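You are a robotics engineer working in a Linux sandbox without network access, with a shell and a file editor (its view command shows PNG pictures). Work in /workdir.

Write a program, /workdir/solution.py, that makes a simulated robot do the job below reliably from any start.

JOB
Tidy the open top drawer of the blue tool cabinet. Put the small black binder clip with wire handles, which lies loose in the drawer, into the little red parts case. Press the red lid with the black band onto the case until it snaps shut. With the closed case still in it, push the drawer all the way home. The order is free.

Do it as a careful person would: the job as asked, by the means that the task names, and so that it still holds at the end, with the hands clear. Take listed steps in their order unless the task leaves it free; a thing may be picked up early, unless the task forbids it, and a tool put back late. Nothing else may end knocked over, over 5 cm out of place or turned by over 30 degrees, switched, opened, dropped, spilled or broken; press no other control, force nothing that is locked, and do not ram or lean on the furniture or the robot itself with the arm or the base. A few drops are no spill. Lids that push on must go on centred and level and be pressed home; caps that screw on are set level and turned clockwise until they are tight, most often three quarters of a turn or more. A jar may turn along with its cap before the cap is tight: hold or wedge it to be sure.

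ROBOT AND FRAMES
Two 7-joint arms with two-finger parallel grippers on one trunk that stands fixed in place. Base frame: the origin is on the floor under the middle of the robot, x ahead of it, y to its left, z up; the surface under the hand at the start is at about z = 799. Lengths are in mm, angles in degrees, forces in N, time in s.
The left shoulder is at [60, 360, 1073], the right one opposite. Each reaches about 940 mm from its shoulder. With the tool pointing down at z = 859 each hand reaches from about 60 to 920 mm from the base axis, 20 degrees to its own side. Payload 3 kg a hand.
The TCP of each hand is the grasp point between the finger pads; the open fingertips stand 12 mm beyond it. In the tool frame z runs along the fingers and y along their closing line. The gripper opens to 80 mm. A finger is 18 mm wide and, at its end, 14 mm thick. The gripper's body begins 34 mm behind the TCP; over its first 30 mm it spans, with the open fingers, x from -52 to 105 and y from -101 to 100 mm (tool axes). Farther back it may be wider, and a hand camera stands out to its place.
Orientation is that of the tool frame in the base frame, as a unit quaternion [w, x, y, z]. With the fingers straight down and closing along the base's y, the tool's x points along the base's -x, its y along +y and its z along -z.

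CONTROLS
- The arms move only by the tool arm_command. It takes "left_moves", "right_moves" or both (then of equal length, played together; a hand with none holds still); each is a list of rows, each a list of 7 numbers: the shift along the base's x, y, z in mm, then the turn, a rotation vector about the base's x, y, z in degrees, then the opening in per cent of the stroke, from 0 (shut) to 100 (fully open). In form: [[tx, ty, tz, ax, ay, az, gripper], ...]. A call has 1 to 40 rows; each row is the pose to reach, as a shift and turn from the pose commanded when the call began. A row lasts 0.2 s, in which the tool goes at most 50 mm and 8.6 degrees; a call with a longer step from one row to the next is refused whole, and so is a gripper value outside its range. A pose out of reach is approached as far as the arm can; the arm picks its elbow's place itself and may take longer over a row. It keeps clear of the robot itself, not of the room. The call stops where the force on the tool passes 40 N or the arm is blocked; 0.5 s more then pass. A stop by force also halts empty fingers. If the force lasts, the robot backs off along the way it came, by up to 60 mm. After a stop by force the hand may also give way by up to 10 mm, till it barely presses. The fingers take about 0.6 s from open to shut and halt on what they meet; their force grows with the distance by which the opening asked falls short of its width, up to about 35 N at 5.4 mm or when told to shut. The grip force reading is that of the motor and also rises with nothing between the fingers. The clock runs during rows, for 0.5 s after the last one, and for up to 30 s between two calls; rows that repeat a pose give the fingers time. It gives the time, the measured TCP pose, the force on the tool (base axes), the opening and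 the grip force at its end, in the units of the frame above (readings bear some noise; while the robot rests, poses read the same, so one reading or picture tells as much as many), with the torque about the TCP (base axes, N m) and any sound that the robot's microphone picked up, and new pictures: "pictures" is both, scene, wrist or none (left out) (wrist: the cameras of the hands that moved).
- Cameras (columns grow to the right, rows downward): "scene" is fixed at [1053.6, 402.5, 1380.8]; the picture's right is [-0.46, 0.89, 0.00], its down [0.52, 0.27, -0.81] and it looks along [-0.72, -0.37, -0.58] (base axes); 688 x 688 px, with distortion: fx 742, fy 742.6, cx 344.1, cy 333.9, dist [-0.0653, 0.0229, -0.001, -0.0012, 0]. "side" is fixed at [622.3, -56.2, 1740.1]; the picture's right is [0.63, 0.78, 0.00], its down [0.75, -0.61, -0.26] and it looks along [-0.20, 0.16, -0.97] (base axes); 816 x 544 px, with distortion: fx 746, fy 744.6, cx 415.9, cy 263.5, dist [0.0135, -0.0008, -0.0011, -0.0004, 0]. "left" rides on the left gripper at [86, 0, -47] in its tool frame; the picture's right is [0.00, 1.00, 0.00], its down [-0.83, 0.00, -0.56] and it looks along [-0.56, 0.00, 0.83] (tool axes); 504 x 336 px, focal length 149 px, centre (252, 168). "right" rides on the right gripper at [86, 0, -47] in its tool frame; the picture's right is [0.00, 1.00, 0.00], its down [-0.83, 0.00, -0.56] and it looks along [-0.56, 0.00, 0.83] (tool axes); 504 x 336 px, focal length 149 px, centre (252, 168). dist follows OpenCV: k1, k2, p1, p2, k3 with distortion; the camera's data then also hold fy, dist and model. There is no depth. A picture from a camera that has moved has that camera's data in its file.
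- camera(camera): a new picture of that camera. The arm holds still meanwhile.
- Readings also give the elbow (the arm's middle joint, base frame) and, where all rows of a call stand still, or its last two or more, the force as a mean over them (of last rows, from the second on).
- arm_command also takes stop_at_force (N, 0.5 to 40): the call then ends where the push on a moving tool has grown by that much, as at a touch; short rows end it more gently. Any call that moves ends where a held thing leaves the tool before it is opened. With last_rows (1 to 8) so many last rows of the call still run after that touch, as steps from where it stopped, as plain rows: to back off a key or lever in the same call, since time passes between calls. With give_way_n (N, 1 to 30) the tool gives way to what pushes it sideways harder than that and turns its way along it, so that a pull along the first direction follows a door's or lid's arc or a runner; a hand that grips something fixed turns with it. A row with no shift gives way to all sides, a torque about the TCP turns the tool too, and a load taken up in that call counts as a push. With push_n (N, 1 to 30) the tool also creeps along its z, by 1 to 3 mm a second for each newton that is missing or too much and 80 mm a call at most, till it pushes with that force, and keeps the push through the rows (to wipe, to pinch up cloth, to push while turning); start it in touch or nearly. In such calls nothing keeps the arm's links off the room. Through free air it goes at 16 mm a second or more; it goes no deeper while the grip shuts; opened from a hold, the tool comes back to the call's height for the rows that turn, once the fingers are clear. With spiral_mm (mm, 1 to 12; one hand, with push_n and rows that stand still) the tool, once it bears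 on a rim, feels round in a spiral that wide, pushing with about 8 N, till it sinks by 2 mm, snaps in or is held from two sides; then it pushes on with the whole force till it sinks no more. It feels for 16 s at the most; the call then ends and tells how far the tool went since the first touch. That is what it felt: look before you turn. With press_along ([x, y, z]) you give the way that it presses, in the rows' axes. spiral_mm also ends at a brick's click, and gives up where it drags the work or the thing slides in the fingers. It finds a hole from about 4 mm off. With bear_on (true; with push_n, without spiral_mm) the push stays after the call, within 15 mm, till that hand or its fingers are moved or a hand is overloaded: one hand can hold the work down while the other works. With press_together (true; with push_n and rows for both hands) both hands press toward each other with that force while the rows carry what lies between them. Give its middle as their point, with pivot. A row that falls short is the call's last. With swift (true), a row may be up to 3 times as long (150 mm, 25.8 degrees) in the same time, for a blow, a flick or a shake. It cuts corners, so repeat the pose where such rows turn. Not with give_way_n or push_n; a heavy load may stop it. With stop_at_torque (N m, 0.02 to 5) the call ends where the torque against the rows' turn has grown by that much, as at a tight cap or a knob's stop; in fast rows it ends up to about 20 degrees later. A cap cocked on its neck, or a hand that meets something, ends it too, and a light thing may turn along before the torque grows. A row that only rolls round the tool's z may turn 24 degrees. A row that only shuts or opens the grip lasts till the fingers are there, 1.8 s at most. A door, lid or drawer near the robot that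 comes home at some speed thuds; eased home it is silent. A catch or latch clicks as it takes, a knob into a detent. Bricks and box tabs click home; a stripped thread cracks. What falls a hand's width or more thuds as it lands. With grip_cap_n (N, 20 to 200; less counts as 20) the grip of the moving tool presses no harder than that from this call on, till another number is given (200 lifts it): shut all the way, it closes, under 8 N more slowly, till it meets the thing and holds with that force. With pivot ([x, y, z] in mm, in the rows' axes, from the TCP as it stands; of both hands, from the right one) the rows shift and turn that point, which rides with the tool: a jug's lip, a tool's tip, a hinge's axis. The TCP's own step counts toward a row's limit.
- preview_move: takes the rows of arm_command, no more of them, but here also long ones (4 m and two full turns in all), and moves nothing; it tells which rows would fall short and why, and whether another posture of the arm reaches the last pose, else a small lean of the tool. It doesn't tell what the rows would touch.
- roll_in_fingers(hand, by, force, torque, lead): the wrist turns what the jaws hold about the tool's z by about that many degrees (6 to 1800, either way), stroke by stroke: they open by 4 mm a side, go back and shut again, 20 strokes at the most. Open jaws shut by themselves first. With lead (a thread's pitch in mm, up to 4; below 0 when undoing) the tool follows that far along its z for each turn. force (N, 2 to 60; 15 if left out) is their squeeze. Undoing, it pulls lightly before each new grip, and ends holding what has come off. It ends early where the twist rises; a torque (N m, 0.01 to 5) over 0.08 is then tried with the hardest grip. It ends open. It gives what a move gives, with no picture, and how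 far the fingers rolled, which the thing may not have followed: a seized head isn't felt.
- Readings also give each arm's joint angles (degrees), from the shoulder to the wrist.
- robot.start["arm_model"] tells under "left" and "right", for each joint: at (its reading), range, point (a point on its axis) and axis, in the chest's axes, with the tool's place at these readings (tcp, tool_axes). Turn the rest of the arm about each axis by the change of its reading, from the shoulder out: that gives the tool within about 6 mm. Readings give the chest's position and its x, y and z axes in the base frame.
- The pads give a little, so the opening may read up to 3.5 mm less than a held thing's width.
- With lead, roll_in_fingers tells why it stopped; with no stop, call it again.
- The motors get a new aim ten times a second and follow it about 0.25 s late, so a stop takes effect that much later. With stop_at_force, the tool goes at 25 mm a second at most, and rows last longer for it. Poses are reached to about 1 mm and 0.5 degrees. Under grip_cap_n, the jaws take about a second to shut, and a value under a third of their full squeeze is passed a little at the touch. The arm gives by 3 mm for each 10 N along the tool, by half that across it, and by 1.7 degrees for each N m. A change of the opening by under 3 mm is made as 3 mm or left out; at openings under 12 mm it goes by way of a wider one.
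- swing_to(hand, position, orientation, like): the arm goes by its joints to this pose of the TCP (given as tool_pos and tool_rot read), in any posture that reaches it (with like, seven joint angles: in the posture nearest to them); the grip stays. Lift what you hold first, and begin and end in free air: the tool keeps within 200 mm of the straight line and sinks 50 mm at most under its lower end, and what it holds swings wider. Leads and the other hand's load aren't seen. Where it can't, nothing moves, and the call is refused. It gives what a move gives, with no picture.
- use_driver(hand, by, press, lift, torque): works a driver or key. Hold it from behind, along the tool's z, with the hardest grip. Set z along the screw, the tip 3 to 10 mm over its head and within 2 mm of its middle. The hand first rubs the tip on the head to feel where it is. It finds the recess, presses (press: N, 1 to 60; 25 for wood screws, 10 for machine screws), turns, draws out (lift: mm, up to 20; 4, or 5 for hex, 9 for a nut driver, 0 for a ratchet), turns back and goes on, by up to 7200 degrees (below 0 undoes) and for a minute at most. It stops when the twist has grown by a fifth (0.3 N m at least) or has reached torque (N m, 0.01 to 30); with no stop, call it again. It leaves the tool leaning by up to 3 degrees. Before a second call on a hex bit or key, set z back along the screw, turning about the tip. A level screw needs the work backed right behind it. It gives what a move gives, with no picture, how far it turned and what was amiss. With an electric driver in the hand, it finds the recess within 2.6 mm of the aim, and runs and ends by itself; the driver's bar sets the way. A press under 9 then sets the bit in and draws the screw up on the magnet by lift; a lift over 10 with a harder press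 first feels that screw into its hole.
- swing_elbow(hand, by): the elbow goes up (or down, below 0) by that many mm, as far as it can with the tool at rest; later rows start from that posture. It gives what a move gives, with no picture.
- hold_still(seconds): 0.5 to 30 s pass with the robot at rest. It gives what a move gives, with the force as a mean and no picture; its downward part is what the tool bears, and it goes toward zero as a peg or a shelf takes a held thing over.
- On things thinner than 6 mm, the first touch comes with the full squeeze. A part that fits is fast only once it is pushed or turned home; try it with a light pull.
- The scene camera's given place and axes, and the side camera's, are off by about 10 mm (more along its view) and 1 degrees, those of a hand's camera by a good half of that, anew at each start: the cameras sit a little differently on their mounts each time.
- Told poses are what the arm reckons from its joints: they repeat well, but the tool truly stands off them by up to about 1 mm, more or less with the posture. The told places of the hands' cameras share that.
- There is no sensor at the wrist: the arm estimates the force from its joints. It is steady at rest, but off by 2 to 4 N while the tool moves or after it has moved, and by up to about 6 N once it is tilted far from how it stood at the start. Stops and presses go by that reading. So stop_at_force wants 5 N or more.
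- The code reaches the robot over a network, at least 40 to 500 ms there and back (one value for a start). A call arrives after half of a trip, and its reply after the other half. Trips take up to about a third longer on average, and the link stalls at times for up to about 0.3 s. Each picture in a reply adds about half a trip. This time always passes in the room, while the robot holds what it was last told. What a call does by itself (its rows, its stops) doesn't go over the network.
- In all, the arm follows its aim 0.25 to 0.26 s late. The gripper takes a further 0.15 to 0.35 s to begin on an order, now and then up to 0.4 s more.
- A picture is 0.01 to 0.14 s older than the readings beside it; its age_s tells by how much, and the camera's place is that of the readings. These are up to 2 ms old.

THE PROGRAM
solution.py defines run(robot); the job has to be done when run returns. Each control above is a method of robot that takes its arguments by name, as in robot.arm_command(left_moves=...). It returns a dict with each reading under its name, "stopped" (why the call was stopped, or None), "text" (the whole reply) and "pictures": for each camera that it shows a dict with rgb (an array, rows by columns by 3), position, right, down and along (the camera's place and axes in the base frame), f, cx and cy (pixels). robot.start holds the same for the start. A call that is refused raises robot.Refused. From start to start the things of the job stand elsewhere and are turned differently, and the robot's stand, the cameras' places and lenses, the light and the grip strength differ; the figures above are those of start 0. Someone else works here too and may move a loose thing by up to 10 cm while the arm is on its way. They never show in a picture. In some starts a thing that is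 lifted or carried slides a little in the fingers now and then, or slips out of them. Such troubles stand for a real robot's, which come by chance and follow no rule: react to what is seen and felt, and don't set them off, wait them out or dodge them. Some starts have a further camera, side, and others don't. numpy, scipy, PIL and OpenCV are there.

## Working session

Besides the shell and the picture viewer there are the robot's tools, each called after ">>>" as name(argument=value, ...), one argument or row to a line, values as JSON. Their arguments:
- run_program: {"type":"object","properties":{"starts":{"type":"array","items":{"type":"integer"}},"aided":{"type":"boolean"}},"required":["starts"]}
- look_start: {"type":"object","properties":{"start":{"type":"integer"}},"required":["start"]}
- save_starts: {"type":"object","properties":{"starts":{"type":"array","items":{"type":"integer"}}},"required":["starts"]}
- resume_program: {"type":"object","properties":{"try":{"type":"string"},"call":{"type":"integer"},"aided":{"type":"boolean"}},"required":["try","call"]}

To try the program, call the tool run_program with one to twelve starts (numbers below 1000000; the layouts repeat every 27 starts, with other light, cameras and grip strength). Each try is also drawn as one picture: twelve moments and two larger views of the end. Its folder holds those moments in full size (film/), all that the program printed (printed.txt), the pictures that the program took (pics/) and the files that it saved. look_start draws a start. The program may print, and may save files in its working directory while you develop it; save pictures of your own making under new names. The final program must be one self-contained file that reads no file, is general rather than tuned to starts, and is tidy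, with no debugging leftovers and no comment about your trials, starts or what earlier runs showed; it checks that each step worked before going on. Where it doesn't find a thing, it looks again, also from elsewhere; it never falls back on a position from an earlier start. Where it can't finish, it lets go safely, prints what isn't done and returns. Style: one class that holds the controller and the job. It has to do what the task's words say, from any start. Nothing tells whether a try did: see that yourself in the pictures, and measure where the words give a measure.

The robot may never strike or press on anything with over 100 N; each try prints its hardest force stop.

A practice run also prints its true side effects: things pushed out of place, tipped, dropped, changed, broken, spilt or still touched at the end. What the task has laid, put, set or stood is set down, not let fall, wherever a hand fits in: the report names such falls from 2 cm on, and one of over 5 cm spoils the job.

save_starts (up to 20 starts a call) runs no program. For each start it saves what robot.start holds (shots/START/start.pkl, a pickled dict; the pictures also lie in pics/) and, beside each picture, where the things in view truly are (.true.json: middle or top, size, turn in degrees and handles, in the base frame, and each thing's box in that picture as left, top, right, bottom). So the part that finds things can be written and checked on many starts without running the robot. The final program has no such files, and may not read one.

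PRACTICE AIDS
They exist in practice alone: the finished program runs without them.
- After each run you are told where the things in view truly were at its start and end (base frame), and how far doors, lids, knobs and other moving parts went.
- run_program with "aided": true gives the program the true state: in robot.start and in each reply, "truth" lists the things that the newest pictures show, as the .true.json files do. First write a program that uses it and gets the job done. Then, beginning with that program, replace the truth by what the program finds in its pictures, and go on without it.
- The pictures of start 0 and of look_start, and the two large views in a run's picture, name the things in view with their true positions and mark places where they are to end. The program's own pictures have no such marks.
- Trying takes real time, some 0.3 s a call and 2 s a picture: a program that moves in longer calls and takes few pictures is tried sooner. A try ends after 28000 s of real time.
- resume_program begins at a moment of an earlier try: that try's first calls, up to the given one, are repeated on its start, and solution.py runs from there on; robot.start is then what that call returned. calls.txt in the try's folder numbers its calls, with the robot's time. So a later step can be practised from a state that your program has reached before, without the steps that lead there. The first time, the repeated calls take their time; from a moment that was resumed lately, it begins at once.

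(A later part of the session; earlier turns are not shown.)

```bash
cd /workdir; cat dev/part_0_head.py; cat dev/part_2_pictures.py
```

```text
"""Put the binder clip into the parts case, snap the lid on and shut the drawer.

Lengths are in mm, angles in degrees. A hand pose is (x, y, z, yaw, pitch, roll) in the base
frame, with the fingers straight down at zero pitch and roll; a thing's place is (x, y, z, yaw)
of the middle of its foot. The drawer frame has its origin under the middle of the drawer's
inner front wall, u running toward the cabinet and v to the left.
"""
from collections import Counter
from contextlib import contextmanager, suppress
from itertools import compress, islice, product
from operator import itemgetter
from types import SimpleNamespace

import cv2
import numpy as np
from scipy import ndimage
from scipy.cluster.hierarchy import fclusterdata
from scipy.optimize import least_squares
from scipy.spatial.transform import Rotation


class DrawerTidier:
    GOALS = {"clip": "putting the clip into the case", "lid": "snapping the lid shut",
             "case": "leaving the shut case in its place", "drawer": "pushing the drawer home"}

    HANDS = ("left", "right")
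    SIDE = {"left": 1, "right": -1}
    OTHER = {"left": "right", "right": "left"}
    CAMERAS = ("left", "right", "scene", "side")

    # The furniture, as boxes (low corner, high corner). The cabinet's u counts from its face.
    FLOOR = 799.0
    HALF_WIDTH = 300.5
    DEPTH = 397.0
    WIDEST = 352.0  # the u of the cabinet's face with the drawer just short of its end stop
    DRAWER = {
        "floor": ((0, -303, 780), (400, 303, FLOOR)),
        "front wall": ((-17, -316, 783), (0, 316, 901)),
        "back wall": ((DEPTH, -303, 780), (400, 303, 901)),
        "left wall": ((0, HALF_WIDTH, 780), (400, 303, 901)),
        "right wall": ((0, -303, 780), (400, -HALF_WIDTH, 901)),
        "panel": ((-17, -315, 901), (-2, 315, 930.5)),
        "handle": ((-51.5, -291, 902), (-18, 291, 927.5)),
    }
    CABINET = {
        "rail": ((0, -339.5, 933), (450, 339.5, 971)),
        "left side": ((0, 316, 0), (450, 339.5, 933)),
        "right side": ((0, -339.5, 0), (450, -316, 933)),
        "lower drawers": ((-34, -316, 0), (450, 316, 780)),
        "oven base": ((0, -250, 971), (500, 250, 1080)),
        "oven door": ((-10, -255, 1080), (500, 255, 1600)),
        "oven dial": ((-26, -184, 1008), (0, -136, 1056)),
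        "oven handle": ((-74, -219, 1190), (-10, -191, 1440)),
    }

    # The loose things. The clip's wire handles point along its +y.
    SIZE = {"case": (90.0, 50.0, 40.0), "lid": (92.0, 52.0, 13.5), "clip": (32.0, 53.0, 17.0)}
    # Their outlines, as (half length, half width, foot, top, rounding, 1 for red or -1 for black).
    SHAPES = {"case": [(45.2, 25.4, 0, 41.6, 4.2, 1)],
              "lid": [(46.1, 26, 0, 11, 5, 1), (14.8, 26, 10.8, 12.8, 0.5, -1)]}
    RIM = 40.0  # the height of the lid's foot on the case
    LID_TOP = 11.0
    JOLT = 8.0  # how far loose things slide on as the drawer shuts itself
    CLIP_BODY_Y = -18.0
    CLIP_BACK = ((-26, -22, -4), (15, 16.7, 8))  # places along the lying clip's body and its heights there
    # A quarter of the clip, as lines (start, end, outward way): the spine, the knee and the lip
    # across it, the rim of its open side, and a wire handle.
    CLIP_LINES = (((0, -25.3, 7.6), (15, -25.3, 7.6), (0, -0.7, 0.7)), ((0, -9, 7), (15, -9, 7), (0, 0.3, 1)),
                  ((0, -5, 1), (9, -5, 1), (0, 1, 0)), ((16.3, -24, 7.4), (16.3, -9, 6), (0.7, 0, 0.7)),
                  ((16.3, -25.3, 0), (16.3, -25.3, 7), (0.7, -0.7, 0)), ((13, -5.5, 1), (7, -1.5, 1), (0, 1, 0)),
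                  ((5.3, 1, 0.5), (7, 22, 0.5), (1, 0, 0)), ((0, 26, 0.5), (4.5, 26, 0.5), (0, 1, 0)))
    # The ways in which the clip can rest, as turns about its x and y.
    STANCES = {"lying": (-7, 0), "standing": (90, 0), "side": (0, 90)}
    # For each of them, where the fingertips take the clip and how wide it is there.
    CLIP_GRIPS = {"lying": ((0, CLIP_BODY_Y, 3), 32), "standing": ((0, 0, 41), 14), "side": ((0, CLIP_BODY_Y, 12), 15)}

    # Mixes of red, green and blue that bring out the edges of things.
    RED, BLUE, LIGHT = (1, -0.55, 0), (-1, 0, 1), (0.3, 0.3, 0)
    # The scores from which a thing counts as seen.
    SURE = {"case": 0.55, "lid": 0.55, "clip": 0.2}
    EDGE_SCORE = 0.06  # what the lid's or the case's own edges add to the score of a clip on them
    # Where the left hand looks over the drawer from, as (v, z, yaw, pitch); the right one mirrors it.
    VIEWPOINTS = ((130, 1010, 0, 20), (200, 930, 80, 15), (40, 930, 60, 10), (110, 930, -80, 15), (0, 990, -50, 0))

    # The robot.
    HAND_CAMERA = (86, 0, -47)
    TIP = 12.0
    FINGER_HALF_WIDTH = 9.0
    FINGER_THICKNESS = 14.0
    STROKE = 80.0
    JOINT_STEPS = (36, 16, 36, 16, 16, 16, 16)  # the most that each joint may turn between two checked poses
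    PARKING = ((270, 540, 1130), (200, 620, 1130), (330, 450, 1130), (300, 520, 1270))  # for the left hand
    LEANS = (0, 15, 30, 44, 58, -15, -24, -30)
    MARGIN = 4.0
    TRAVEL_MARGIN = 8.0
    ARM_MARGIN = 8.0
    # How far a fixed camera and a hand camera may sit off their told place and axes.
    MOUNT_SPREAD = ((8, 8, 14, 0.8, 0.8, 0.8), (4, 4, 5, 0.5, 0.5, 0.5))

    def __init__(self, robot):
        self.robot = robot
        self.reading = robot.start
        self.troubles = (RuntimeError, ValueError, LookupError, robot.Refused)
        self.sounds = []
        chest = np.array(robot.start["chest position"])
        self.arms = {}
        for hand in self.HANDS:
            model = {key: np.array(value, float) for key, value in robot.start["arm_model"][hand].items()}
            model["point"] += chest
            model["tcp"] += chest
            self.arms[hand] = SimpleNamespace(**model, pose=np.zeros(6), parked=False, load=None,
                                              opening=self.gap(hand))
            self.arms[hand].pose = self.measured(hand)
        self.mounts = {name: np.zeros(6) for name in self.CAMERAS}
        self.drawer = np.zeros(4)
        self.face = 0.0
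        self.marks = np.zeros((0, 3))
        self.things = {}
        self.doubted = {}
        self.size = dict(self.SIZE)
        self.stance = "lying"
        self.held = None
        self.touched = False
        self.lifted = False
        self.jammed = False
        self.snapped = False
        self.case_home = None
        self.draws = 0
        self.chance = np.random.default_rng(0)
        self.done = dict.fromkeys(self.GOALS, False)

    # ------------------------------------------------------------------ geometry

    @staticmethod
    def wrap(angle, period=360.0):
        return (angle + period / 2) % period - period / 2

    @staticmethod
    def angle(first, second):
        return np.degrees(np.arctan2(np.linalg.norm(np.cross(first, second)), np.dot(first, second)))

    @staticmethod
    def turned(points, yaw):
        """Points turned about the vertical."""
        cos, sin = np.cos(np.radians(yaw)), np.sin(np.radians(yaw))
        x, y, z = np.moveaxis(np.asarray(points, float), -1, 0)
        return np.stack(np.broadcast_arrays(cos * x - sin * y, sin * x + cos * y, z), -1)

    def from_frame(self, place, points):
        place = np.asarray(place, float)
        return self.turned(points, place[..., 3]) + place[..., :3]

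    def into_frame(self, place, points):
        return self.turned(np.asarray(points, float) - place[:3], -place[3])

    @staticmethod
    def tool_axes(poses):
        angles = np.asarray(poses, float)[..., [3, 5, 4]]
        return Rotation.from_euler("ZXY", angles, degrees=True).as_matrix() * [-1, 1, -1]

    @staticmethod
    def raised(pose, height):
        return pose + [0, 0, height, 0, 0, 0]

    def outline(self, name):
        length, width, height = self.size[name]
        return (-length / 2, -width / 2, 0), (length / 2, width / 2, height)

    def clip_lines(self, stance, step=5.0):
        """The clip's lines as (points, direction, outward way), about the middle of its foot."""
        turn = Rotation.from_euler("xy", self.STANCES[stance], degrees=True).as_matrix()
        lines = np.vstack([np.array(self.CLIP_LINES) * (x, 1, z) for x in (1, -1) for z in (1, -1)]) @ turn.T
        ends = lines[:, :2].reshape(-1, 3)
        lines[:, :2] -= np.r_[(ends.min(0) + ends.max(0))[:2] / 2, ends[:, 2].min()]
        counts = np.ceil(np.linalg.norm(lines[:, 1] - lines[:, 0], axis=1) / step)
        return [(start + np.outer((np.arange(count) + 0.5) / count, end - start), end - start, outward)
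                for (start, end, outward), count in zip(lines, counts)]

    def furniture(self):
        """The drawer's and the cabinet's boxes as name: (frame, low corner, high corner)."""
        cabinet = np.r_[self.from_frame(self.drawer, (self.face, 0, 0)), self.drawer[3]]
        boxes = {name: (self.drawer, *box) for name, box in self.DRAWER.items()}
        return boxes | {name: (cabinet, *box) for name, box in self.CABINET.items()}

    def obstacles(self):
        return self.furniture() | {name: (place, *self.outline(name)) for name, place in self.things.items()}

    def distance(self, points, box):
        """Signed distance of points from a box."""
        frame, low, high = box
        local = self.into_frame(frame, points)
        beyond = np.maximum(low - local, local - high)
        return np.linalg.norm(np.maximum(beyond, 0), axis=-1) + np.minimum(beyond.max(-1), 0)

    # ------------------------------------------------------------------ pictures

    def block(self, frame, low, high):
        """An upright box as a block: (origin, axes, low corner, high corner)."""
        return frame[:3], self.turned(np.eye(3), frame[3]).T, np.array(low, float), np.array(high, float)

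    def robot_blocks(self):
        """Blocks that cover the arms, the hands and what they hold."""
        blocks = []
        for hand in self.arms:
            pose = self.measured(hand)
            fingers = [self.finger_balls(self.gap(hand), side) for side in (-1, 1)]
            parts = [part for balls in fingers for part in (balls[:12], balls[8:])] + self.hand_parts()
            blocks += [(pose[:3], self.tool_axes(pose), (balls[:, :3] - balls[:, 3:]).min(0) - 3,
                        (balls[:, :3] + balls[:, 3:]).max(0) + 3) for balls in parts]
            blocks += [self.block(np.r_[ball[:3], 0], [-ball[3]] * 3, [ball[3]] * 3)
                       for ball in self.arm_balls(hand, self.joints(hand))]
        return blocks

    def view(self, camera, picture):
        """A picture without lens distortion, with its camera's told data and the robot's parts as they stood."""
        lens = np.array([(picture["f"], 0, picture["cx"] - 0.5),
                         (0, picture.get("fy", picture["f"]), picture["cy"] - 0.5), (0, 0, 1)])
        rgb = cv2.undistort(picture["rgb"].astype(np.float32), lens, np.array(picture.get("dist", np.zeros(5))))
        axes = Rotation.from_matrix(np.transpose([picture[key] for key in ("right", "down", "along")]))
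        return SimpleNamespace(camera=camera, rgb=rgb, lens=lens, position=np.array(picture["position"], float),
                               axes=axes, robot=self.robot_blocks())

    def eye(self, view):
        """The camera's position and axes, corrected for how it sits on its mount."""
        shift, turn = self.mounts[view.camera].reshape(2, 3)
        return (view.position + view.axes.apply(shift),
                (view.axes * Rotation.from_rotvec(turn, degrees=True)).as_matrix())

    def project(self, view, points):
        position, axes = self.eye(view)
        rays = (points - position) @ axes @ view.lens.T
        return rays[..., :2] / np.maximum(rays[..., 2:], 1e-3)

    def pixel_size(self, view, points):
        position, axes = self.eye(view)
        return np.maximum((points - position) @ axes[:, 2], 1) / view.lens[0, 0]

    def top_view(self, view, cells, fine=1):
        """The picture laid onto a level grid, with fine by fine pixels for each cell."""
        position, axes = self.eye(view)
        plane = np.c_[(cells[0, 1] - cells[0, 0]) / fine, (cells[1, 0] - cells[0, 0]) / fine, cells[0, 0] - position]
        return cv2.warpPerspective(view.rgb, view.lens @ axes.T @ plane, (fine * cells.shape[1], fine * len(cells)),
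                                   flags=cv2.INTER_LINEAR | cv2.WARP_INVERSE_MAP, borderMode=cv2.BORDER_REPLICATE)

    def visible(self, view, points, blocks):
        """Which points lie in the picture and are hidden neither by the robot nor by these blocks."""
        pixels = self.project(view, points)
        seen = ((pixels > 3) & (pixels < np.array(view.rgb.shape[1::-1]) - 4)).all(-1)
        position = self.eye(view)[0]
        origins, axes, lows, highs = (np.array(column)[:, None] for column in zip(*view.robot, *blocks))
        start, rays = (position - origins) @ axes[:, 0], (points[seen] - position) @ axes[:, 0] + 1e-6
        first, second = (lows - start) / rays, (highs - start) / rays
        enter, leave = np.minimum(first, second).max(-1), np.maximum(first, second).min(-1)
        seen[seen] = ~((0 < enter) & (enter < leave) & (enter < 0.99)).any(0)
        return seen

    @staticmethod
    def tint(cue, rgb):
        """How well colours answer to a cue, from -1 to 1."""
        red, green, blue = np.moveaxis(rgb, -1, 0)
        if cue == "red":
            return np.clip(((red - 1.5 * green + 0.5 * blue) / (0.4 * red + 60) - 0.3) / 0.1, -1, 1)
        if cue == "grey":
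            return np.clip((0.2 - (red - green) / (red + 20)) / 0.08, -1, 1)
        if cue == "blue":
            return np.clip(((blue - red) / (blue + 20) - 0.2) / 0.1, -1, 1)
        return np.clip((green - 100) / 30, -1, 1)

    def grid(self, frame, half, pitch):
        """Level points round a frame's origin, along its axes."""
        u, v = (pitch * np.arange(-int(size / pitch), int(size / pitch) + 1) for size in half)
        return self.from_frame(frame, np.stack(np.broadcast_arrays(u[:, None], v, 0), -1))

    def coverage(self, view, cells, blocks):
        """A view's weight at each cell of a grid: nothing where it is hidden, and the more the nearer it is."""
        rows, columns = (np.linspace(0, size - 1, min(size, 12 + size // 8)).round().astype(int)
                         for size in cells.shape[:2])
        points = cells[np.ix_(rows, columns)]
        nearness = (200 / np.maximum(np.linalg.norm(points - view.position, axis=-1), 150)) ** 1.5
        return cv2.resize(np.float32(nearness * self.visible(view, points, blocks)), cells.shape[1::-1])

    def grain(self, view, cells):
        """How fine lines cross a grid's cells, as complex numbers of twice their angle."""
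        pitch = np.linalg.norm(cells[0, 1] - cells[0, 0])
        grey = 16 * np.sqrt(cv2.cvtColor(self.top_view(view, cells, 2), cv2.COLOR_RGB2GRAY) + 10)
        grey = cv2.GaussianBlur(grey, (0, 0), 0.8)
        grey -= cv2.GaussianBlur(grey, (0, 0), 4 / pitch)
        du, dv = (cv2.Scharr(grey, -1, *order) / (16 * pitch) for order in ((0, 1), (1, 0)))
< truncated lines 289-312 >
...int(cue, self.top_view(view, cells))
            if cue == "upright":
                steps = np.c_[cells[1, 0] - cells[0, 0], cells[0, 1] - cells[0, 0]]
                rays = cells - self.eye(view)[0]
                u, v = np.moveaxis(rays @ steps / np.linalg.norm(steps[:, 0]), -1, 0)
                evidence = np.float32((evidence * (u - 1j * v) ** 2).real / (u * u + v * v + (rays[..., 2] / 5) ** 2))
            total, weights = total + weight * evidence, weights + weight
        layer = total / (weights + 0.1)
        if cue == "line" and len(cells) > 50:
            long = int(80 / np.linalg.norm(cells[0, 1] - cells[0, 0])) | 1
            layer -= (np.minimum(ndimage.median_filter(layer.real, (1, long)), 0)
                      + np.maximum(ndimage.median_filter(layer.real, (long, 1)), 0))
        return layer

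    def scan(self, views, template, frame, half, pitch, yaws, blocks=()):
        """Slide and turn a template over a level window. Gives the best score and its place.

        The template's entries are (cue, weight, points). The yaws count from the window's.
        """
        cues, weights, points = zip(*[(cue, weight / len(points), point)
                                      for cue, weight, points in template for point in points])
        points = np.array(points, float)
        reach = int(np.linalg.norm(points[:, :2], axis=1).max() / pitch) + 2
        cells = self.grid(frame, np.add(half, reach * pitch), pitch)
        rows, columns = np.array(cells.shape[:2]) - 2 * reach
        layers = {(cue, z): self.layer(views, cue, cells + (0, 0, z), blocks, on_floor=frame[2] == self.FLOOR)
                  for cue, z in set(zip(cues, points[:, 2]))}
        best = (-np.inf, None)
        for yaw in yaws:
            corners = (self.turned(points, yaw)[:, :2] / pitch).round().astype(int) + reach
            spin = {"line": np.exp(-2j * np.radians(yaw))}
            scores = sum(np.real(np.complex64(weight * spin.get(cue, 1)) * layers[cue, z][i:i + rows, j:j + columns])
                         for cue, weight, z, (i, j) in zip(cues, weights, points[:, 2], corners))
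            i, j = np.unravel_index(scores.argmax(), scores.shape)
            if scores[i, j] > best[0]:
                best = (scores[i, j], np.r_[cells[i + reach, j + reach], frame[3] + yaw])
        return best

    def clip_template(self, stance, pitch):
        """The lines that the clip shows; those that face upward count most."""
        template = []
        for points, (x, y, z), outward in self.clip_lines(stance):
            weight = len(points) * np.clip(0.6 + 0.6 * outward[2], 0, 1)
            points[:, 2] = np.round(points[:, 2] / (2 * pitch)) * 2 * pitch
            upright = abs(z) > np.hypot(x, y)
            template += [("upright", weight, points) if upright
                         else ("line", weight * np.exp(-2j * np.arctan2(y, x)), points)]
        total = sum(abs(weight) for _, weight, _ in template)
        return [(cue, weight / total, points) for cue, weight, points in template if weight]

    def spot_drawer(self, views):
        """Find the drawer roughly by its blue front, bright handle and dark floor, and the cabinet by its rail."""
        def row(u, v, z, count):
            return [(u, across, z) for across in np.linspace(-v, v, count)]

        front = [("blue", 0.3, row(-11, 306, 930, 25)), ("blue", -0.1, row(-11, 328, 930, 2) + row(-11, 345, 930, 2)),
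                 ("blue", -0.1, row(-32, 280, 930, 15)),
                 ("light", 0.25, row(-28, 282, 930, 15) + row(-45, 282, 930, 15)),
                 ("light", -0.25, row(30, 280, 900, 8) + row(120, 280, 900, 8) + row(210, 280, 900, 8))]
        rail = [("blue", 0.5, row(0, 325, 940, 14) + row(0, 325, 964, 14)),
                ("blue", -0.5, row(0, 280, 922, 14) + row(0, 230, 982, 14))]
        _, place = self.scan(views, front, np.array([450.0, 0, 0, 0]), (400, 450), 8, range(-90, 91, 3))
        score, self.drawer = self.scan(views, front, place, (24, 40), 3, np.arange(-3, 3.1, 0.5))
        opened = np.r_[self.from_frame(self.drawer, (0.7 * self.DEPTH, 0, 0)), self.drawer[3]]
        _, place = self.scan(views, rail, opened, (0.3 * self.DEPTH, 0), 3, [0])
        self.face = self.into_frame(self.drawer, place[:3])[0]
        ends = [(cue, sign, row(u, half - sign * inset, z, 2)) for sign, inset in product((1, -1), (6, 16))
                for cue, u, half, z in (("blue", -11, 315, 930), ("light", -35, 291, 927),
                                        ("blue", self.face, 339, 952))]
        _, self.drawer = self.scan(views, ends, self.drawer, (3, 110), 3, [0])
        return score

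    def furniture_blocks(self):
        return [self.block(*box) for name, box in self.furniture().items() if name != "floor"]

    def floor_window(self):
        """Frame and half size of the drawer's floor."""
        return (np.r_[self.from_frame(self.drawer, (self.DEPTH / 2, 0, self.FLOOR)), self.drawer[3]],
                (self.DEPTH / 2, self.HALF_WIDTH))

    def specks(self, view):
        """Where the view shows small round light marks on the drawer's floor."""
        cells = self.grid(*self.floor_window(), 1.0)
        pale = cv2.GaussianBlur(self.top_view(view, cells)[..., 1:].mean(-1), (0, 0), 0.8)
        ground = cv2.morphologyEx(pale, cv2.MORPH_OPEN, np.ones((21, 21)))
        light = pale - ground
        labels, _ = ndimage.label(light > np.maximum(0.4 * ndimage.maximum_filter(light, 13), 12))
        found = []
        for label, part in enumerate(ndimage.find_objects(labels), 1):
            inside = labels[part] == label
            points, weights = cells[part][inside], light[part][inside]
            if 9 <= len(points) <= 260 and weights.max() > 28:
                narrow, wide = np.linalg.eigvalsh(np.cov(points[:, :2].T))
                if wide < 2.2 * narrow and len(points) > 11.5 * np.sqrt(narrow * wide):
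                    found.append(np.average(points, 0, weights - 0.9 * weights.min()))
        found = np.reshape(found, (-1, 3))
        rims = found[:, None] + self.turned((6, 0, 0), np.arange(0, 360, 90))
        return found[self.visible(view, rims, self.furniture_blocks()).all(1)]

    @staticmethod
    def agreeing_shift(points, marks, allowed, tolerance):
        """The allowed shift that brings most of the points onto marks, and how many those are."""
        shifts = marks[None] - points[:, None]
        choices = np.vstack([np.zeros(3), shifts[allowed(shifts)]])
        if not shifts.size:
            return choices[0], 0
        misses = np.linalg.norm(shifts - choices[:, None, None], axis=-1).min(-1)
        best = (np.maximum(1 - (misses / tolerance) ** 2, 0).sum(1) - np.linalg.norm(choices, axis=1) / 100).argmax()
        return choices[best], int((misses[best] < tolerance).sum())

    def calibrate(self, views):
        """Work out how the cameras sit on their mounts from the marks that several views share. Gives those."""
        views = sorted(views, key=lambda view: view.camera not in self.HANDS)
        for tolerance in (7.0, 3.0):
            pooled, sightings = np.zeros((0, 3)), []
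            for view in views:
                points = self.specks(view)
                limit = 50 if view.camera not in self.HANDS else 22
                shift, _ = self.agreeing_shift(points, pooled, lambda shifts: np.linalg.norm(shifts, axis=-1) < limit,
                                               tolerance)
                pooled = np.vstack([pooled, points + shift])
                sightings += [(view, pixel) for pixel in self.project(view, points)]
            if len(pooled) < 2:
                return pooled
            labels = fclusterdata(pooled, tolerance, "distance", method="average")
            shared = [label for label in set(labels) if (labels == label).sum() > 1]
            marks = np.reshape([pooled[labels == label].mean(0) for label in shared], (-1, 3))
            seen = []
            for view in views:
                own = [(shared.index(label), pixel) for label, (source, pixel) in zip(labels, sightings)
                       if source is view and label in shared]
                seen += [(view, *map(np.array, zip(*own)))] if own else []
            spread = np.ravel([self.MOUNT_SPREAD[camera in self.HANDS] for camera in self.CAMERAS])

            def misfit(values):
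                self.mounts = dict(zip(self.CAMERAS, values[:24].reshape(4, 6)))
                marks[:, :2] = values[24:].reshape(-1, 2)
                errors = [(self.project(view, marks[which]) - pixels).ravel() / 0.35 for view, which, pixels in seen]
                return np.concatenate([np.arcsinh(error) for error in errors] + [values[:24] / spread])

            start = np.r_[np.ravel(list(self.mounts.values())), marks[:, :2].ravel()]
            misfit(least_squares(misfit, start, x_scale="jac", max_nfev=40).x)
        return marks

    def silhouette(self, view, block, radius):
        """Points on the outline of a block with rounded edges, with their ways along and out of it."""
        origin, axes, low, high = block
        eye = (self.eye(view)[0] - origin) @ axes
        ends, facing = np.array([low, high]), np.array([eye < low, eye > high])
        rows = []
        for along, first, second in product(range(3), (0, 1), (0, 1)):
            a, b = (along + 1) % 3, (along + 2) % 3
            length = high[along] - low[along] - 2 * radius - 4
            if facing[first, a] != facing[second, b] and length > 0:
                way, out, middle = np.eye(3)[along], np.zeros(3), (low + high) / 2
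                out[[a, b]], middle[[a, b]] = (2 * first - 1, 2 * second - 1), (ends[first, a], ends[second, b])
                normal = np.cross(way, middle - eye)
                normal *= np.sign(normal @ out) / np.linalg.norm(normal)
                rows += [(middle + radius * (normal - out) + share * length * way, way, normal)
                         for share in np.linspace(-0.5, 0.5, int(np.clip(length / 5, 2, 24)))]
        return np.reshape(rows, (-1, 3, 3)).transpose(1, 0, 2)

    def trace(self, view, part, reach, blocks):
        """Where the outline of a coloured part truly runs in the view, within reach of where it should.

        Gives points in the part's frame, the pixels found for them, the outward ways in the picture
        and the number of points in sight for which no edge was found.
        """
        block, radius, mix = part
        points, ways, normals = self.silhouette(view, block, radius)
        origin, axes = block[:2]
        places = points @ axes.T + origin
        seen = self.visible(view, places + 0.5 * normals @ axes.T, blocks)
        if not seen.any():
            return points[seen], np.zeros((0, 2)), np.zeros((0, 2)), 0
        points, places, ways, normals = points[seen], places[seen], ways[seen] @ axes.T, normals[seen] @ axes.T
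        pixels = self.project(view, places)
        outward = (self.project(view, places + ways) - pixels)[:, ::-1] * (1, -1)
        outward *= (np.sign(((self.project(view, places + normals) - pixels) * outward).sum(1))
                    / np.linalg.norm(outward, axis=1))[:, None]
        limit = np.clip(reach / self.pixel_size(view, places), 2, 30)
        steps = np.arange(-int(limit.max()) - 3, int(limit.max()) + 3.1, 0.25)
        samples = np.float32(pixels[:, None] + steps[:, None] * outward[:, None])
        profile = cv2.remap(view.rgb, samples, None, cv2.INTER_LINEAR, borderMode=cv2.BORDER_REPLICATE) @ mix
        fall = -4 * ndimage.gaussian_filter1d(profile, 3.5, order=1)
        peak = np.where(abs(steps) <= limit[:, None], fall, -np.inf).argmax(1)
        before, top, after = (fall[np.arange(len(peak)), peak + step] for step in (-1, 0, 1))
        good = (top > 4) & (top > before) & (top >= after)
        offset = steps[peak][good] + 0.125 * (before - after)[good] / (before - 2 * top + after)[good]
        return points[good], pixels[good] + offset[:, None] * outward[good], outward[good], (~good).sum()

    def fit(self, views, parts_at, start, spread, reaches, blocks=()):
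        """The values near start for which the parts' outlines lie best on the edges in the views.

        Also tells, for each point of the outlines that is in sight, whether an edge runs through it.
        """
        def misfit(trial):
            frames = [part[0][:2] for part in parts_at(trial)]
            errors = [((self.project(view, points @ frames[index][1].T + frames[index][0]) - pixels) * outward).sum(1)
                      for view, index, points, pixels, outward, _ in traces]
            return np.concatenate([*errors, (trial - start) / spread])

        values = np.array(start, float)
        for reach in reaches:
            traces = [(view, index, *self.trace(view, part, reach, blocks))
                      for view in views for index, part in enumerate(parts_at(values))]
            values = least_squares(misfit, values, loss="cauchy", f_scale=max(reach / 5, 0.6), x_scale=spread,
                                   max_nfev=12, xtol=1e-5, ftol=1e-4).x
        return values, np.r_[abs(misfit(values)[:-len(values)]) < 1.2, np.zeros(sum(trace[-1] for trace in traces))]

    def fit_drawer(self, views, reaches):
        """Fit the drawer's place to its blue front, its handle and the cabinet's top rail."""
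        def parts_at(values):
            drawer = np.r_[values[:2], 0, values[2]]
            cabinet = np.r_[self.from_frame(drawer, (values[3], 0, 0)), values[2]]
            return [(self.block(drawer, *self.DRAWER["panel"]), 0, self.BLUE),
                    (self.block(drawer, *self.DRAWER["handle"]), 0, self.LIGHT),
                    (self.block(cabinet, *self.CABINET["rail"]), 0, self.BLUE)]

        for reach in reaches:
            values, _ = self.fit(views, parts_at, np.r_[self.drawer[[0, 1, 3]], self.face], (30, 30, 3, 30), [reach],
                                 self.furniture_blocks())
            self.drawer, self.face = np.r_[values[:2], 0, values[2]], values[3]

    def red_template(self, name):
        """Where the open case, or the lid with its black band, is red and where it is not."""
        def patch(xs, ys, z):
            return list(product(xs, ys, [z]))

        if name == "case":
            rim = patch(range(-42, 43, 14), (-22, 22), 39) + patch((-42, 42), (-8, 8), 39)
            return [("red", 0.7, rim), ("red", 0.3, patch((-42, 42), (-22, 0, 22), 3))]
        return [("red", 0.5, patch((-42, -21, 21, 42), (-22, 0, 22), 12)),
                ("red", -0.3, patch((-10, 10), (-20, 0, 20), 12)),
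                ("red", -0.2, patch((-56, 56), (-15, 15), 12) + patch((-30, 30), (-36, 36), 12))]

    def red_parts(self, name, origin, axes):
        """The coloured parts of the case or the lid, as (block, rounding, mix of colours)."""
        return [((origin, axes, np.array([-x, -y, foot]), np.array([x, y, top])), rounding, np.multiply(sign, self.RED))
                for x, y, foot, top, rounding, sign in self.SHAPES[name]]
```

```bash
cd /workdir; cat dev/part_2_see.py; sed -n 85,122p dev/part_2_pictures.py
```

```text
    # ------------------------------------------------------------------ looking

    def look(self, camera):
        """A new view. The marks on the drawer's floor show whether the drawer has slid."""
        view = self.view(camera, self.robot.camera(camera=camera)["pictures"][camera])
        axis, across = self.turned(np.eye(3)[:2], self.drawer[3])
        shift, count = self.agreeing_shift(self.marks, self.specks(view),
                                           lambda shifts: (abs(shifts @ across) < 2) & (abs(shifts @ axis) < 80), 2.0)
        if count >= 4 and abs(shift @ axis) > 4:
            self.note_slide(shift @ axis)
        return view

    def note_slide(self, inward):
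        """Move the drawer, and all that is known in it, along its runners."""
        shift = np.r_[self.turned((inward, 0, 0), self.drawer[3]), 0]
        self.drawer, self.marks, self.face = self.drawer + shift, self.marks + shift[:3], self.face - inward
        self.things = {name: place + shift for name, place in self.things.items()}

    def look_around(self):
        """New views from the fixed cameras and from the hands that are at work."""
        return [self.look(camera) for camera in self.robot.start["pictures"]
                if camera not in self.HANDS or not self.arms[camera].parked]

    def tour(self):
        """Views of all parts of the drawer, from one hand and then from the other."""
        for hand, side in self.SIDE.items():
            self.park(self.OTHER[hand])
            for v, z, yaw, pitch in self.VIEWPOINTS:
                options = [SimpleNamespace(
                    pose=np.r_[self.from_frame(self.drawer, (self.face / 2 + du, side * v + dv, z)),
                               self.drawer[3] + side * yaw + turn, pitch + nod, 0],
                    opening=self.STROKE, cost=(abs(du) + abs(dv)) / 4 + abs(turn) / 2 + abs(nod) / 2)
                    for du, dv, turn, nod in product((0, -40), (0, -60, 60, -120, 120),
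                                                     (0, -30, 30, -60, 60), (0, -15))]
                plan = self.best(options, hands=(hand,), tries=12)
                if plan is not None:
                    self.approach(plan)
                    yield self.look(hand)

    def close_views(self, point, count, slant):
        """Near views of a point from different sides, at about this angle from the vertical."""
        views, furniture = [], [box for name, box in self.furniture().items() if name != "floor"]
        for _ in range(count):
            options = []
            for yaw, pitch, spot in product(range(0, 360, 20), (0, 20, -15), product((0, 40, 72), [0], (85, 120))):
                pose = np.r_[point, self.drawer[3] + yaw, pitch, 0]
                pose[:3] -= self.tool_axes(pose) @ spot
                ray = self.tool_axes(pose) @ np.subtract(self.HAND_CAMERA, spot)
                sight = np.c_[point + np.outer(np.linspace(0.25, 1, 12), ray), np.zeros(12)]
                if pose[2] > self.FLOOR + 75 and self.room_around(sight[None], furniture)[0] > 10:
                    alike = sum(max(slant + 22 - self.angle(ray, view.position - point), 0) for view in views)
                    cost = (abs(self.angle(ray, (0, 0, 1)) - slant) + 2 * alike + np.linalg.norm(ray) / 5
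                            + abs(pitch) / 4)
                    options.append(SimpleNamespace(pose=pose, opening=self.STROKE,
                                                   cost=cost + self.chance.uniform(0, 6)))
            plan = self.best(options)
            if plan is not None:
                self.approach(plan)
                views.append(self.look(plan.hand))
        return views

    def screens(self, name):
        """Blocks that may hide a thing: the furniture, the other red thing and whatever is held."""
        blocks = [self.block(place, *self.outline(other)) for other, place in self.things.items()
                  if other not in (name, "clip")]
        for hand, arm in self.arms.items():
            if arm.load is not None:
                pose = self.measured(hand)
                blocks.append((pose[:3], self.tool_axes(pose), arm.load[:, :3].min(0) - 2, arm.load[:, :3].max(0) + 2))
        return self.furniture_blocks() + blocks

    def fit_red(self, name, views, place):
        """Fit the case or the lid near a place. Gives the place and which points of the outline agree."""
        shape, level = ("lid", self.RIM) if name == "case" and self.done["lid"] else (name, 0)

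        def parts_at(values):
            return self.red_parts(shape, *self.block(np.r_[values[:2], place[2] + level, values[2]], 0, 0)[:2])

        blocks = self.screens(name) if place[2] == self.FLOOR else self.furniture_blocks()
        values, agreeing = self.fit(views, parts_at, place[[0, 1, 3]], (5, 5, 2), (5, 4, 2), blocks)
        return np.r_[values[:2], place[2], values[2]], agreeing

    def locate_red(self, name, views, expected=None):
        """The likeliest place of the case or the lid, and the share of its outline that the views bear out."""
        shape, levels = ("lid", [self.RIM]) if self.done["lid"] else (name, [0, self.RIM] if name == "lid" else [0])
        frame, half = self.floor_window()
        starts = [] if expected is None else [(expected, 0.1)]
        for level in levels:
            blocks = self.furniture_blocks() if level else self.screens(name)
            score, place = self.scan(views, self.red_template(shape), frame + (0, 0, level, 0), half, 4,
                                     range(0, 180, 8), blocks)
            if score > 0.55:
                place = self.scan(views, self.red_template(shape), place, (6, 6), 1.5, range(-6, 7, 2), blocks)[1]
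                starts.append((place - (0, 0, level * self.done["lid"], 0), 0))
        best = (0, None)
        for start, favour in starts:
            place, agreeing = self.fit_red(name, views, start)
            best = max(best, (agreeing.sum() / (len(agreeing) + 4) + favour, place), key=itemgetter(0))
        return best

    def locate_clip(self, views, frame, half, stance, yaws=range(0, 360, 10)):
        """The score and the place of the clip's best match in a window, for one stance."""
        on_floor = frame[2] == self.FLOOR
        blocks = self.screens("clip") if on_floor else self.furniture_blocks() + self.case_walls()
        _, place = self.scan(views, self.clip_template(stance, 2), frame, half, 2, yaws, blocks)
        score, place = self.scan(views, self.clip_template(stance, 1), place, (4, 4), 1, range(-8, 9, 2), blocks)
        return score - (0 if on_floor else self.EDGE_SCORE), place

    def case_walls(self):
        low, high = self.outline("case")
        return [self.block(self.things["case"], np.where(np.arange(3) == axis, side, low),
                           np.where(np.arange(3) == axis, side, high))
                for axis in (0, 1) for side in (low[axis], high[axis])]

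    def examine_clip(self, views, frame, half, stances):
        """The score and the place of the clip's best match in a window. Notes the stance that fits best."""
        score, place, self.stance = max(((*self.locate_clip(views, frame, half, stance), stance) for stance in stances),
                                        key=itemgetter(0))
        self.size["clip"] = np.ptp(np.vstack([points for points, *_ in self.clip_lines(self.stance, 1)]), axis=0)
        return score, place

    def sight(self, name, views):
        """Pick out a thing in the views and make sure of it from close by. Tells whether it is known now."""
        if name == "clip":
            score, place = self.locate_clip(views, *self.floor_window(), "lying")
            if self.lifted:  # it may have fallen onto the lid
                top = self.things["lid"] + (0, 0, self.LID_TOP, 0)
                score, place = max((score, place), self.locate_clip(views, top, (50, 30), "lying"), key=itemgetter(0))
            if score < 0.14:
                return False
            views[:] = self.close_views(place[:3] + (0, 0, 8), 3, 33)
            stances = self.STANCES if self.touched and place[2] == self.FLOOR else ["lying"]
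            score, place = self.examine_clip(views, np.r_[place[:3], self.drawer[3]], (40, 40), stances)
        else:
            score, place = self.locate_red(name, views)
            if place is None:
                return False
            views[:] = self.close_views(place[:3] + (0, 0, self.size[name][2]), 1, 8) or views
            score, place = self.locate_red(name, views, place)
        if score > self.SURE[name] and abs(self.into_frame(self.drawer, place[:3])[1]) < self.HALF_WIDTH:
            self.things[name] = place
        elif name == "lid" and score > 0.25 and self.held and not self.snapped:
            self.slide_off(place)
            raise RuntimeError("the lid does not lie flat")
        return name in self.things

    def find(self, name, views=None):
        """Search for a thing, from more and more places."""
        views = list(views or self.look_around())
        further = self.tour()
        while not self.sight(name, views):
            views.append(next(further, None))
            if views[-1] is None:
                self.open_wider()
                raise RuntimeError(f"the {name} is nowhere to be seen")

    def doubt(self, name):
        """Forget where a thing is, unless it has been doubted at this very place and found there again."""
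        if name not in self.doubted or abs(self.doubted[name] - self.things[name])[:2].max() > 4:
            self.doubted[name] = self.things.pop(name)
            raise RuntimeError(f"the {name} is no longer where it was")

    def check_red_things(self, views, names=("case", "lid")):
        for name in set(names) & set(self.things):
            agreeing = self.fit_red(name, views, self.things[name])[1]
            if len(agreeing) > 30 and agreeing.mean() < 0.35:
                self.doubt(name)

    def confirm(self, name, view):
        """Where a thing stands in a new view; a setback if it, or a thing near it, has gone."""
        expected = self.things[name]
        if name == "clip":
            score, place = self.locate_clip([view], expected, (0, 0), self.stance, [0])[0], expected
            rival = self.locate_clip([view], np.r_[expected[:3], self.drawer[3]], (110, 110), self.stance)[0]
            seen = score > max(0.14, 0.65 * rival) or self.stance != "lying"  # upright, one view shows too little
        else:
            score, place = self.locate_red(name, [view], expected)
            hidden = any(arm.load is not None for arm in self.arms.values())
            seen = score > self.SURE[name] / (1 + hidden)
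            place = expected if hidden and score < 0.75 and abs(place - expected).max() < 8 else place
        if seen:
            self.things[name] = place
        else:
            self.doubt(name)
        self.check_red_things([view], {"case", "lid"} - {name})
        return self.things[name]

    def look_into_case(self):
        """Tells whether the clip is in the case. It counts as stowed unless it stands upright there."""
        views = self.close_views(self.things["case"][:3] + (0, 0, 23), 2, 12)
        case = self.confirm("case", views[-1]) if views else self.things["case"]
        mouth = self.grid(case + (0, 0, self.RIM, 0), (38, 18), 1.0)
        grey = [(self.tint("grey", cv2.GaussianBlur(self.top_view(view, mouth), (0, 0), 1)) > 0)
                & self.visible(view, mouth, self.furniture_blocks()) for view in views]
        if not any(cells.sum() > 35 for cells in grey):
            return False
        low, _ = self.examine_clip(views, case + (0, 0, 3, 0), (30, 10), ["lying", "side"])
        upright, place = self.examine_clip(views, case + (0, 0, 3, 0), (30, 10), ["standing"])
        self.done["clip"] = bool(upright < low + 0.08)
        if not self.done["clip"]:
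            self.things["clip"] = place
        return True

    def seat_pose(self, view, hand, grip, place):
        """The pose that sets the lid, as it now sits in the fingers, squarely on the case."""
        pose = self.measured(hand)
        tool = self.tool_axes(pose)
        offset = (place[:3] - grip.pose[:3]) @ self.tool_axes(grip.pose)

        def parts_at(values):
            axes = Rotation.from_euler("ZY", (pose[3] + values[4], pose[4] - grip.pose[4] + values[3]), degrees=True)
            return self.red_parts("lid", pose[:3] + tool @ (offset + values[:3]), axes.as_matrix())

        fits = [self.fit([view], parts_at, np.zeros(5), (4, 1, 3, 3, 0.5), reaches, self.furniture_blocks())
                for reaches in ((4, 2), (14, 8, 4, 2))]
        values, agreeing = max(fits, key=lambda fit: fit[1].sum())
        if agreeing.sum() < 0.5 * len(agreeing) or abs(values[3]) > 15:
            raise RuntimeError("the lid sits askew in the fingers")
        case = self.things["case"]
        seat = np.r_[case[:3] + (0, 0, self.RIM), pose[3] + self.wrap(case[3] - pose[3] - values[4], 180),
                     grip.pose[4] - values[3], 0]
        seat[:3] -= self.tool_axes(seat) @ (offset + values[:3])
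        return seat

    def find_drawer(self, views):
        """Find the drawer in the views, or else in new ones from hands drawn back and turned."""
        for turn in (45, -90, None):
            self.spot_drawer(views)
            self.calibrate(views)
            if self.spot_drawer(views) > 0.25:
                self.fit_drawer(views, (15, 8, 4))
                return
            if turn is not None:
                for hand, arm in self.arms.items():
                    self.slide(hand, arm.pose + (-40, 0, 0, turn, 0, 0), stop_at_force=8)
                views += self.look_around()
        raise RuntimeError("the drawer is nowhere to be seen")

    def survey(self):
        """Measure the drawer, the cameras and the things, and note where the case stands at first."""
        views = [self.view(camera, picture) for camera, picture in self.robot.start["pictures"].items()]
        self.find_drawer(views)
        first = len(views)
        views += self.tour()
        self.marks = self.calibrate(views)
        self.fit_drawer(views, (8, 4))
        for count in range(first, len(views) + 1):
            score, place = self.locate_red("case", views[:count])
            if score > 0.45:
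                break
        else:
            self.find("case", views)
            place = self.things["case"]
        self.case_home = np.r_[self.into_frame(self.drawer, place[:3]), place[3] - self.drawer[3]]
        for name in ("lid", "case", "clip"):
            self.find(name, views)

        nearness = (200 / np.maximum(np.linalg.norm(points - view.position, axis=-1), 150)) ** 1.5
        return cv2.resize(np.float32(nearness * self.visible(view, points, blocks)), cells.shape[1::-1])

    def grain(self, view, cells):
        """How fine lines cross a grid's cells, as complex numbers of twice their angle."""
        pitch = np.linalg.norm(cells[0, 1] - cells[0, 0])
        grey = 16 * np.sqrt(cv2.cvtColor(self.top_view(view, cells, 2), cv2.COLOR_RGB2GRAY) + 10)
        grey = cv2.GaussianBlur(grey, (0, 0), 0.8)
        grey -= cv2.GaussianBlur(grey, (0, 0), 4 / pitch)
        du, dv = (cv2.Scharr(grey, -1, *order) / (16 * pitch) for order in ((0, 1), (1, 0)))
        uu, uv, vv = (cv2.GaussianBlur(part, (0, 0), 1.2)[::2, ::2] for part in (du * du, du * dv, dv * dv))
        noise = 2.2 / np.clip(self.pixel_size(view, cells), 0.8, 2.5).astype(np.float32)
        return (vv - uu - 2j * uv) / (uu + vv + noise ** 2)

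    def red_cover(self, view, cells):
        """Which cells of a grid the case or the lid covers in the view."""
        def square(size):
            return np.ones((int(size / np.linalg.norm(cells[0, 1] - cells[0, 0])) | 1,) * 2)

        red = cv2.morphologyEx(np.uint8(self.tint("red", self.top_view(view, cells)) > 0.9), cv2.MORPH_OPEN, square(5))
        return cv2.erode(cv2.dilate(red, square(48)), square(36))

    def layer(self, views, cue, cells, blocks, on_floor):
        """What the views, taken together, say for a cue at each cell of a level grid."""
        total, weights = np.zeros((2, *cells.shape[:2]), np.float32)
        for view in views:
            weight = self.coverage(view, cells, blocks)
            if not weight.any():
                continue
            if cue in ("line", "upright"):
                evidence = self.grain(view, cells)
                weight *= 1 - self.red_cover(view, cells) * on_floor
            else:
                evidence = self.tint(cue, self.top_view(view, cells))
            if cue == "upright":
                steps = np.c_[cells[1, 0] - cells[0, 0], cells[0, 1] - cells[0, 0]]
                rays = cells - self.eye(view)[0]
                u, v = np.moveaxis(rays @ steps / np.linalg.norm(steps[:, 0]), -1, 0)
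```

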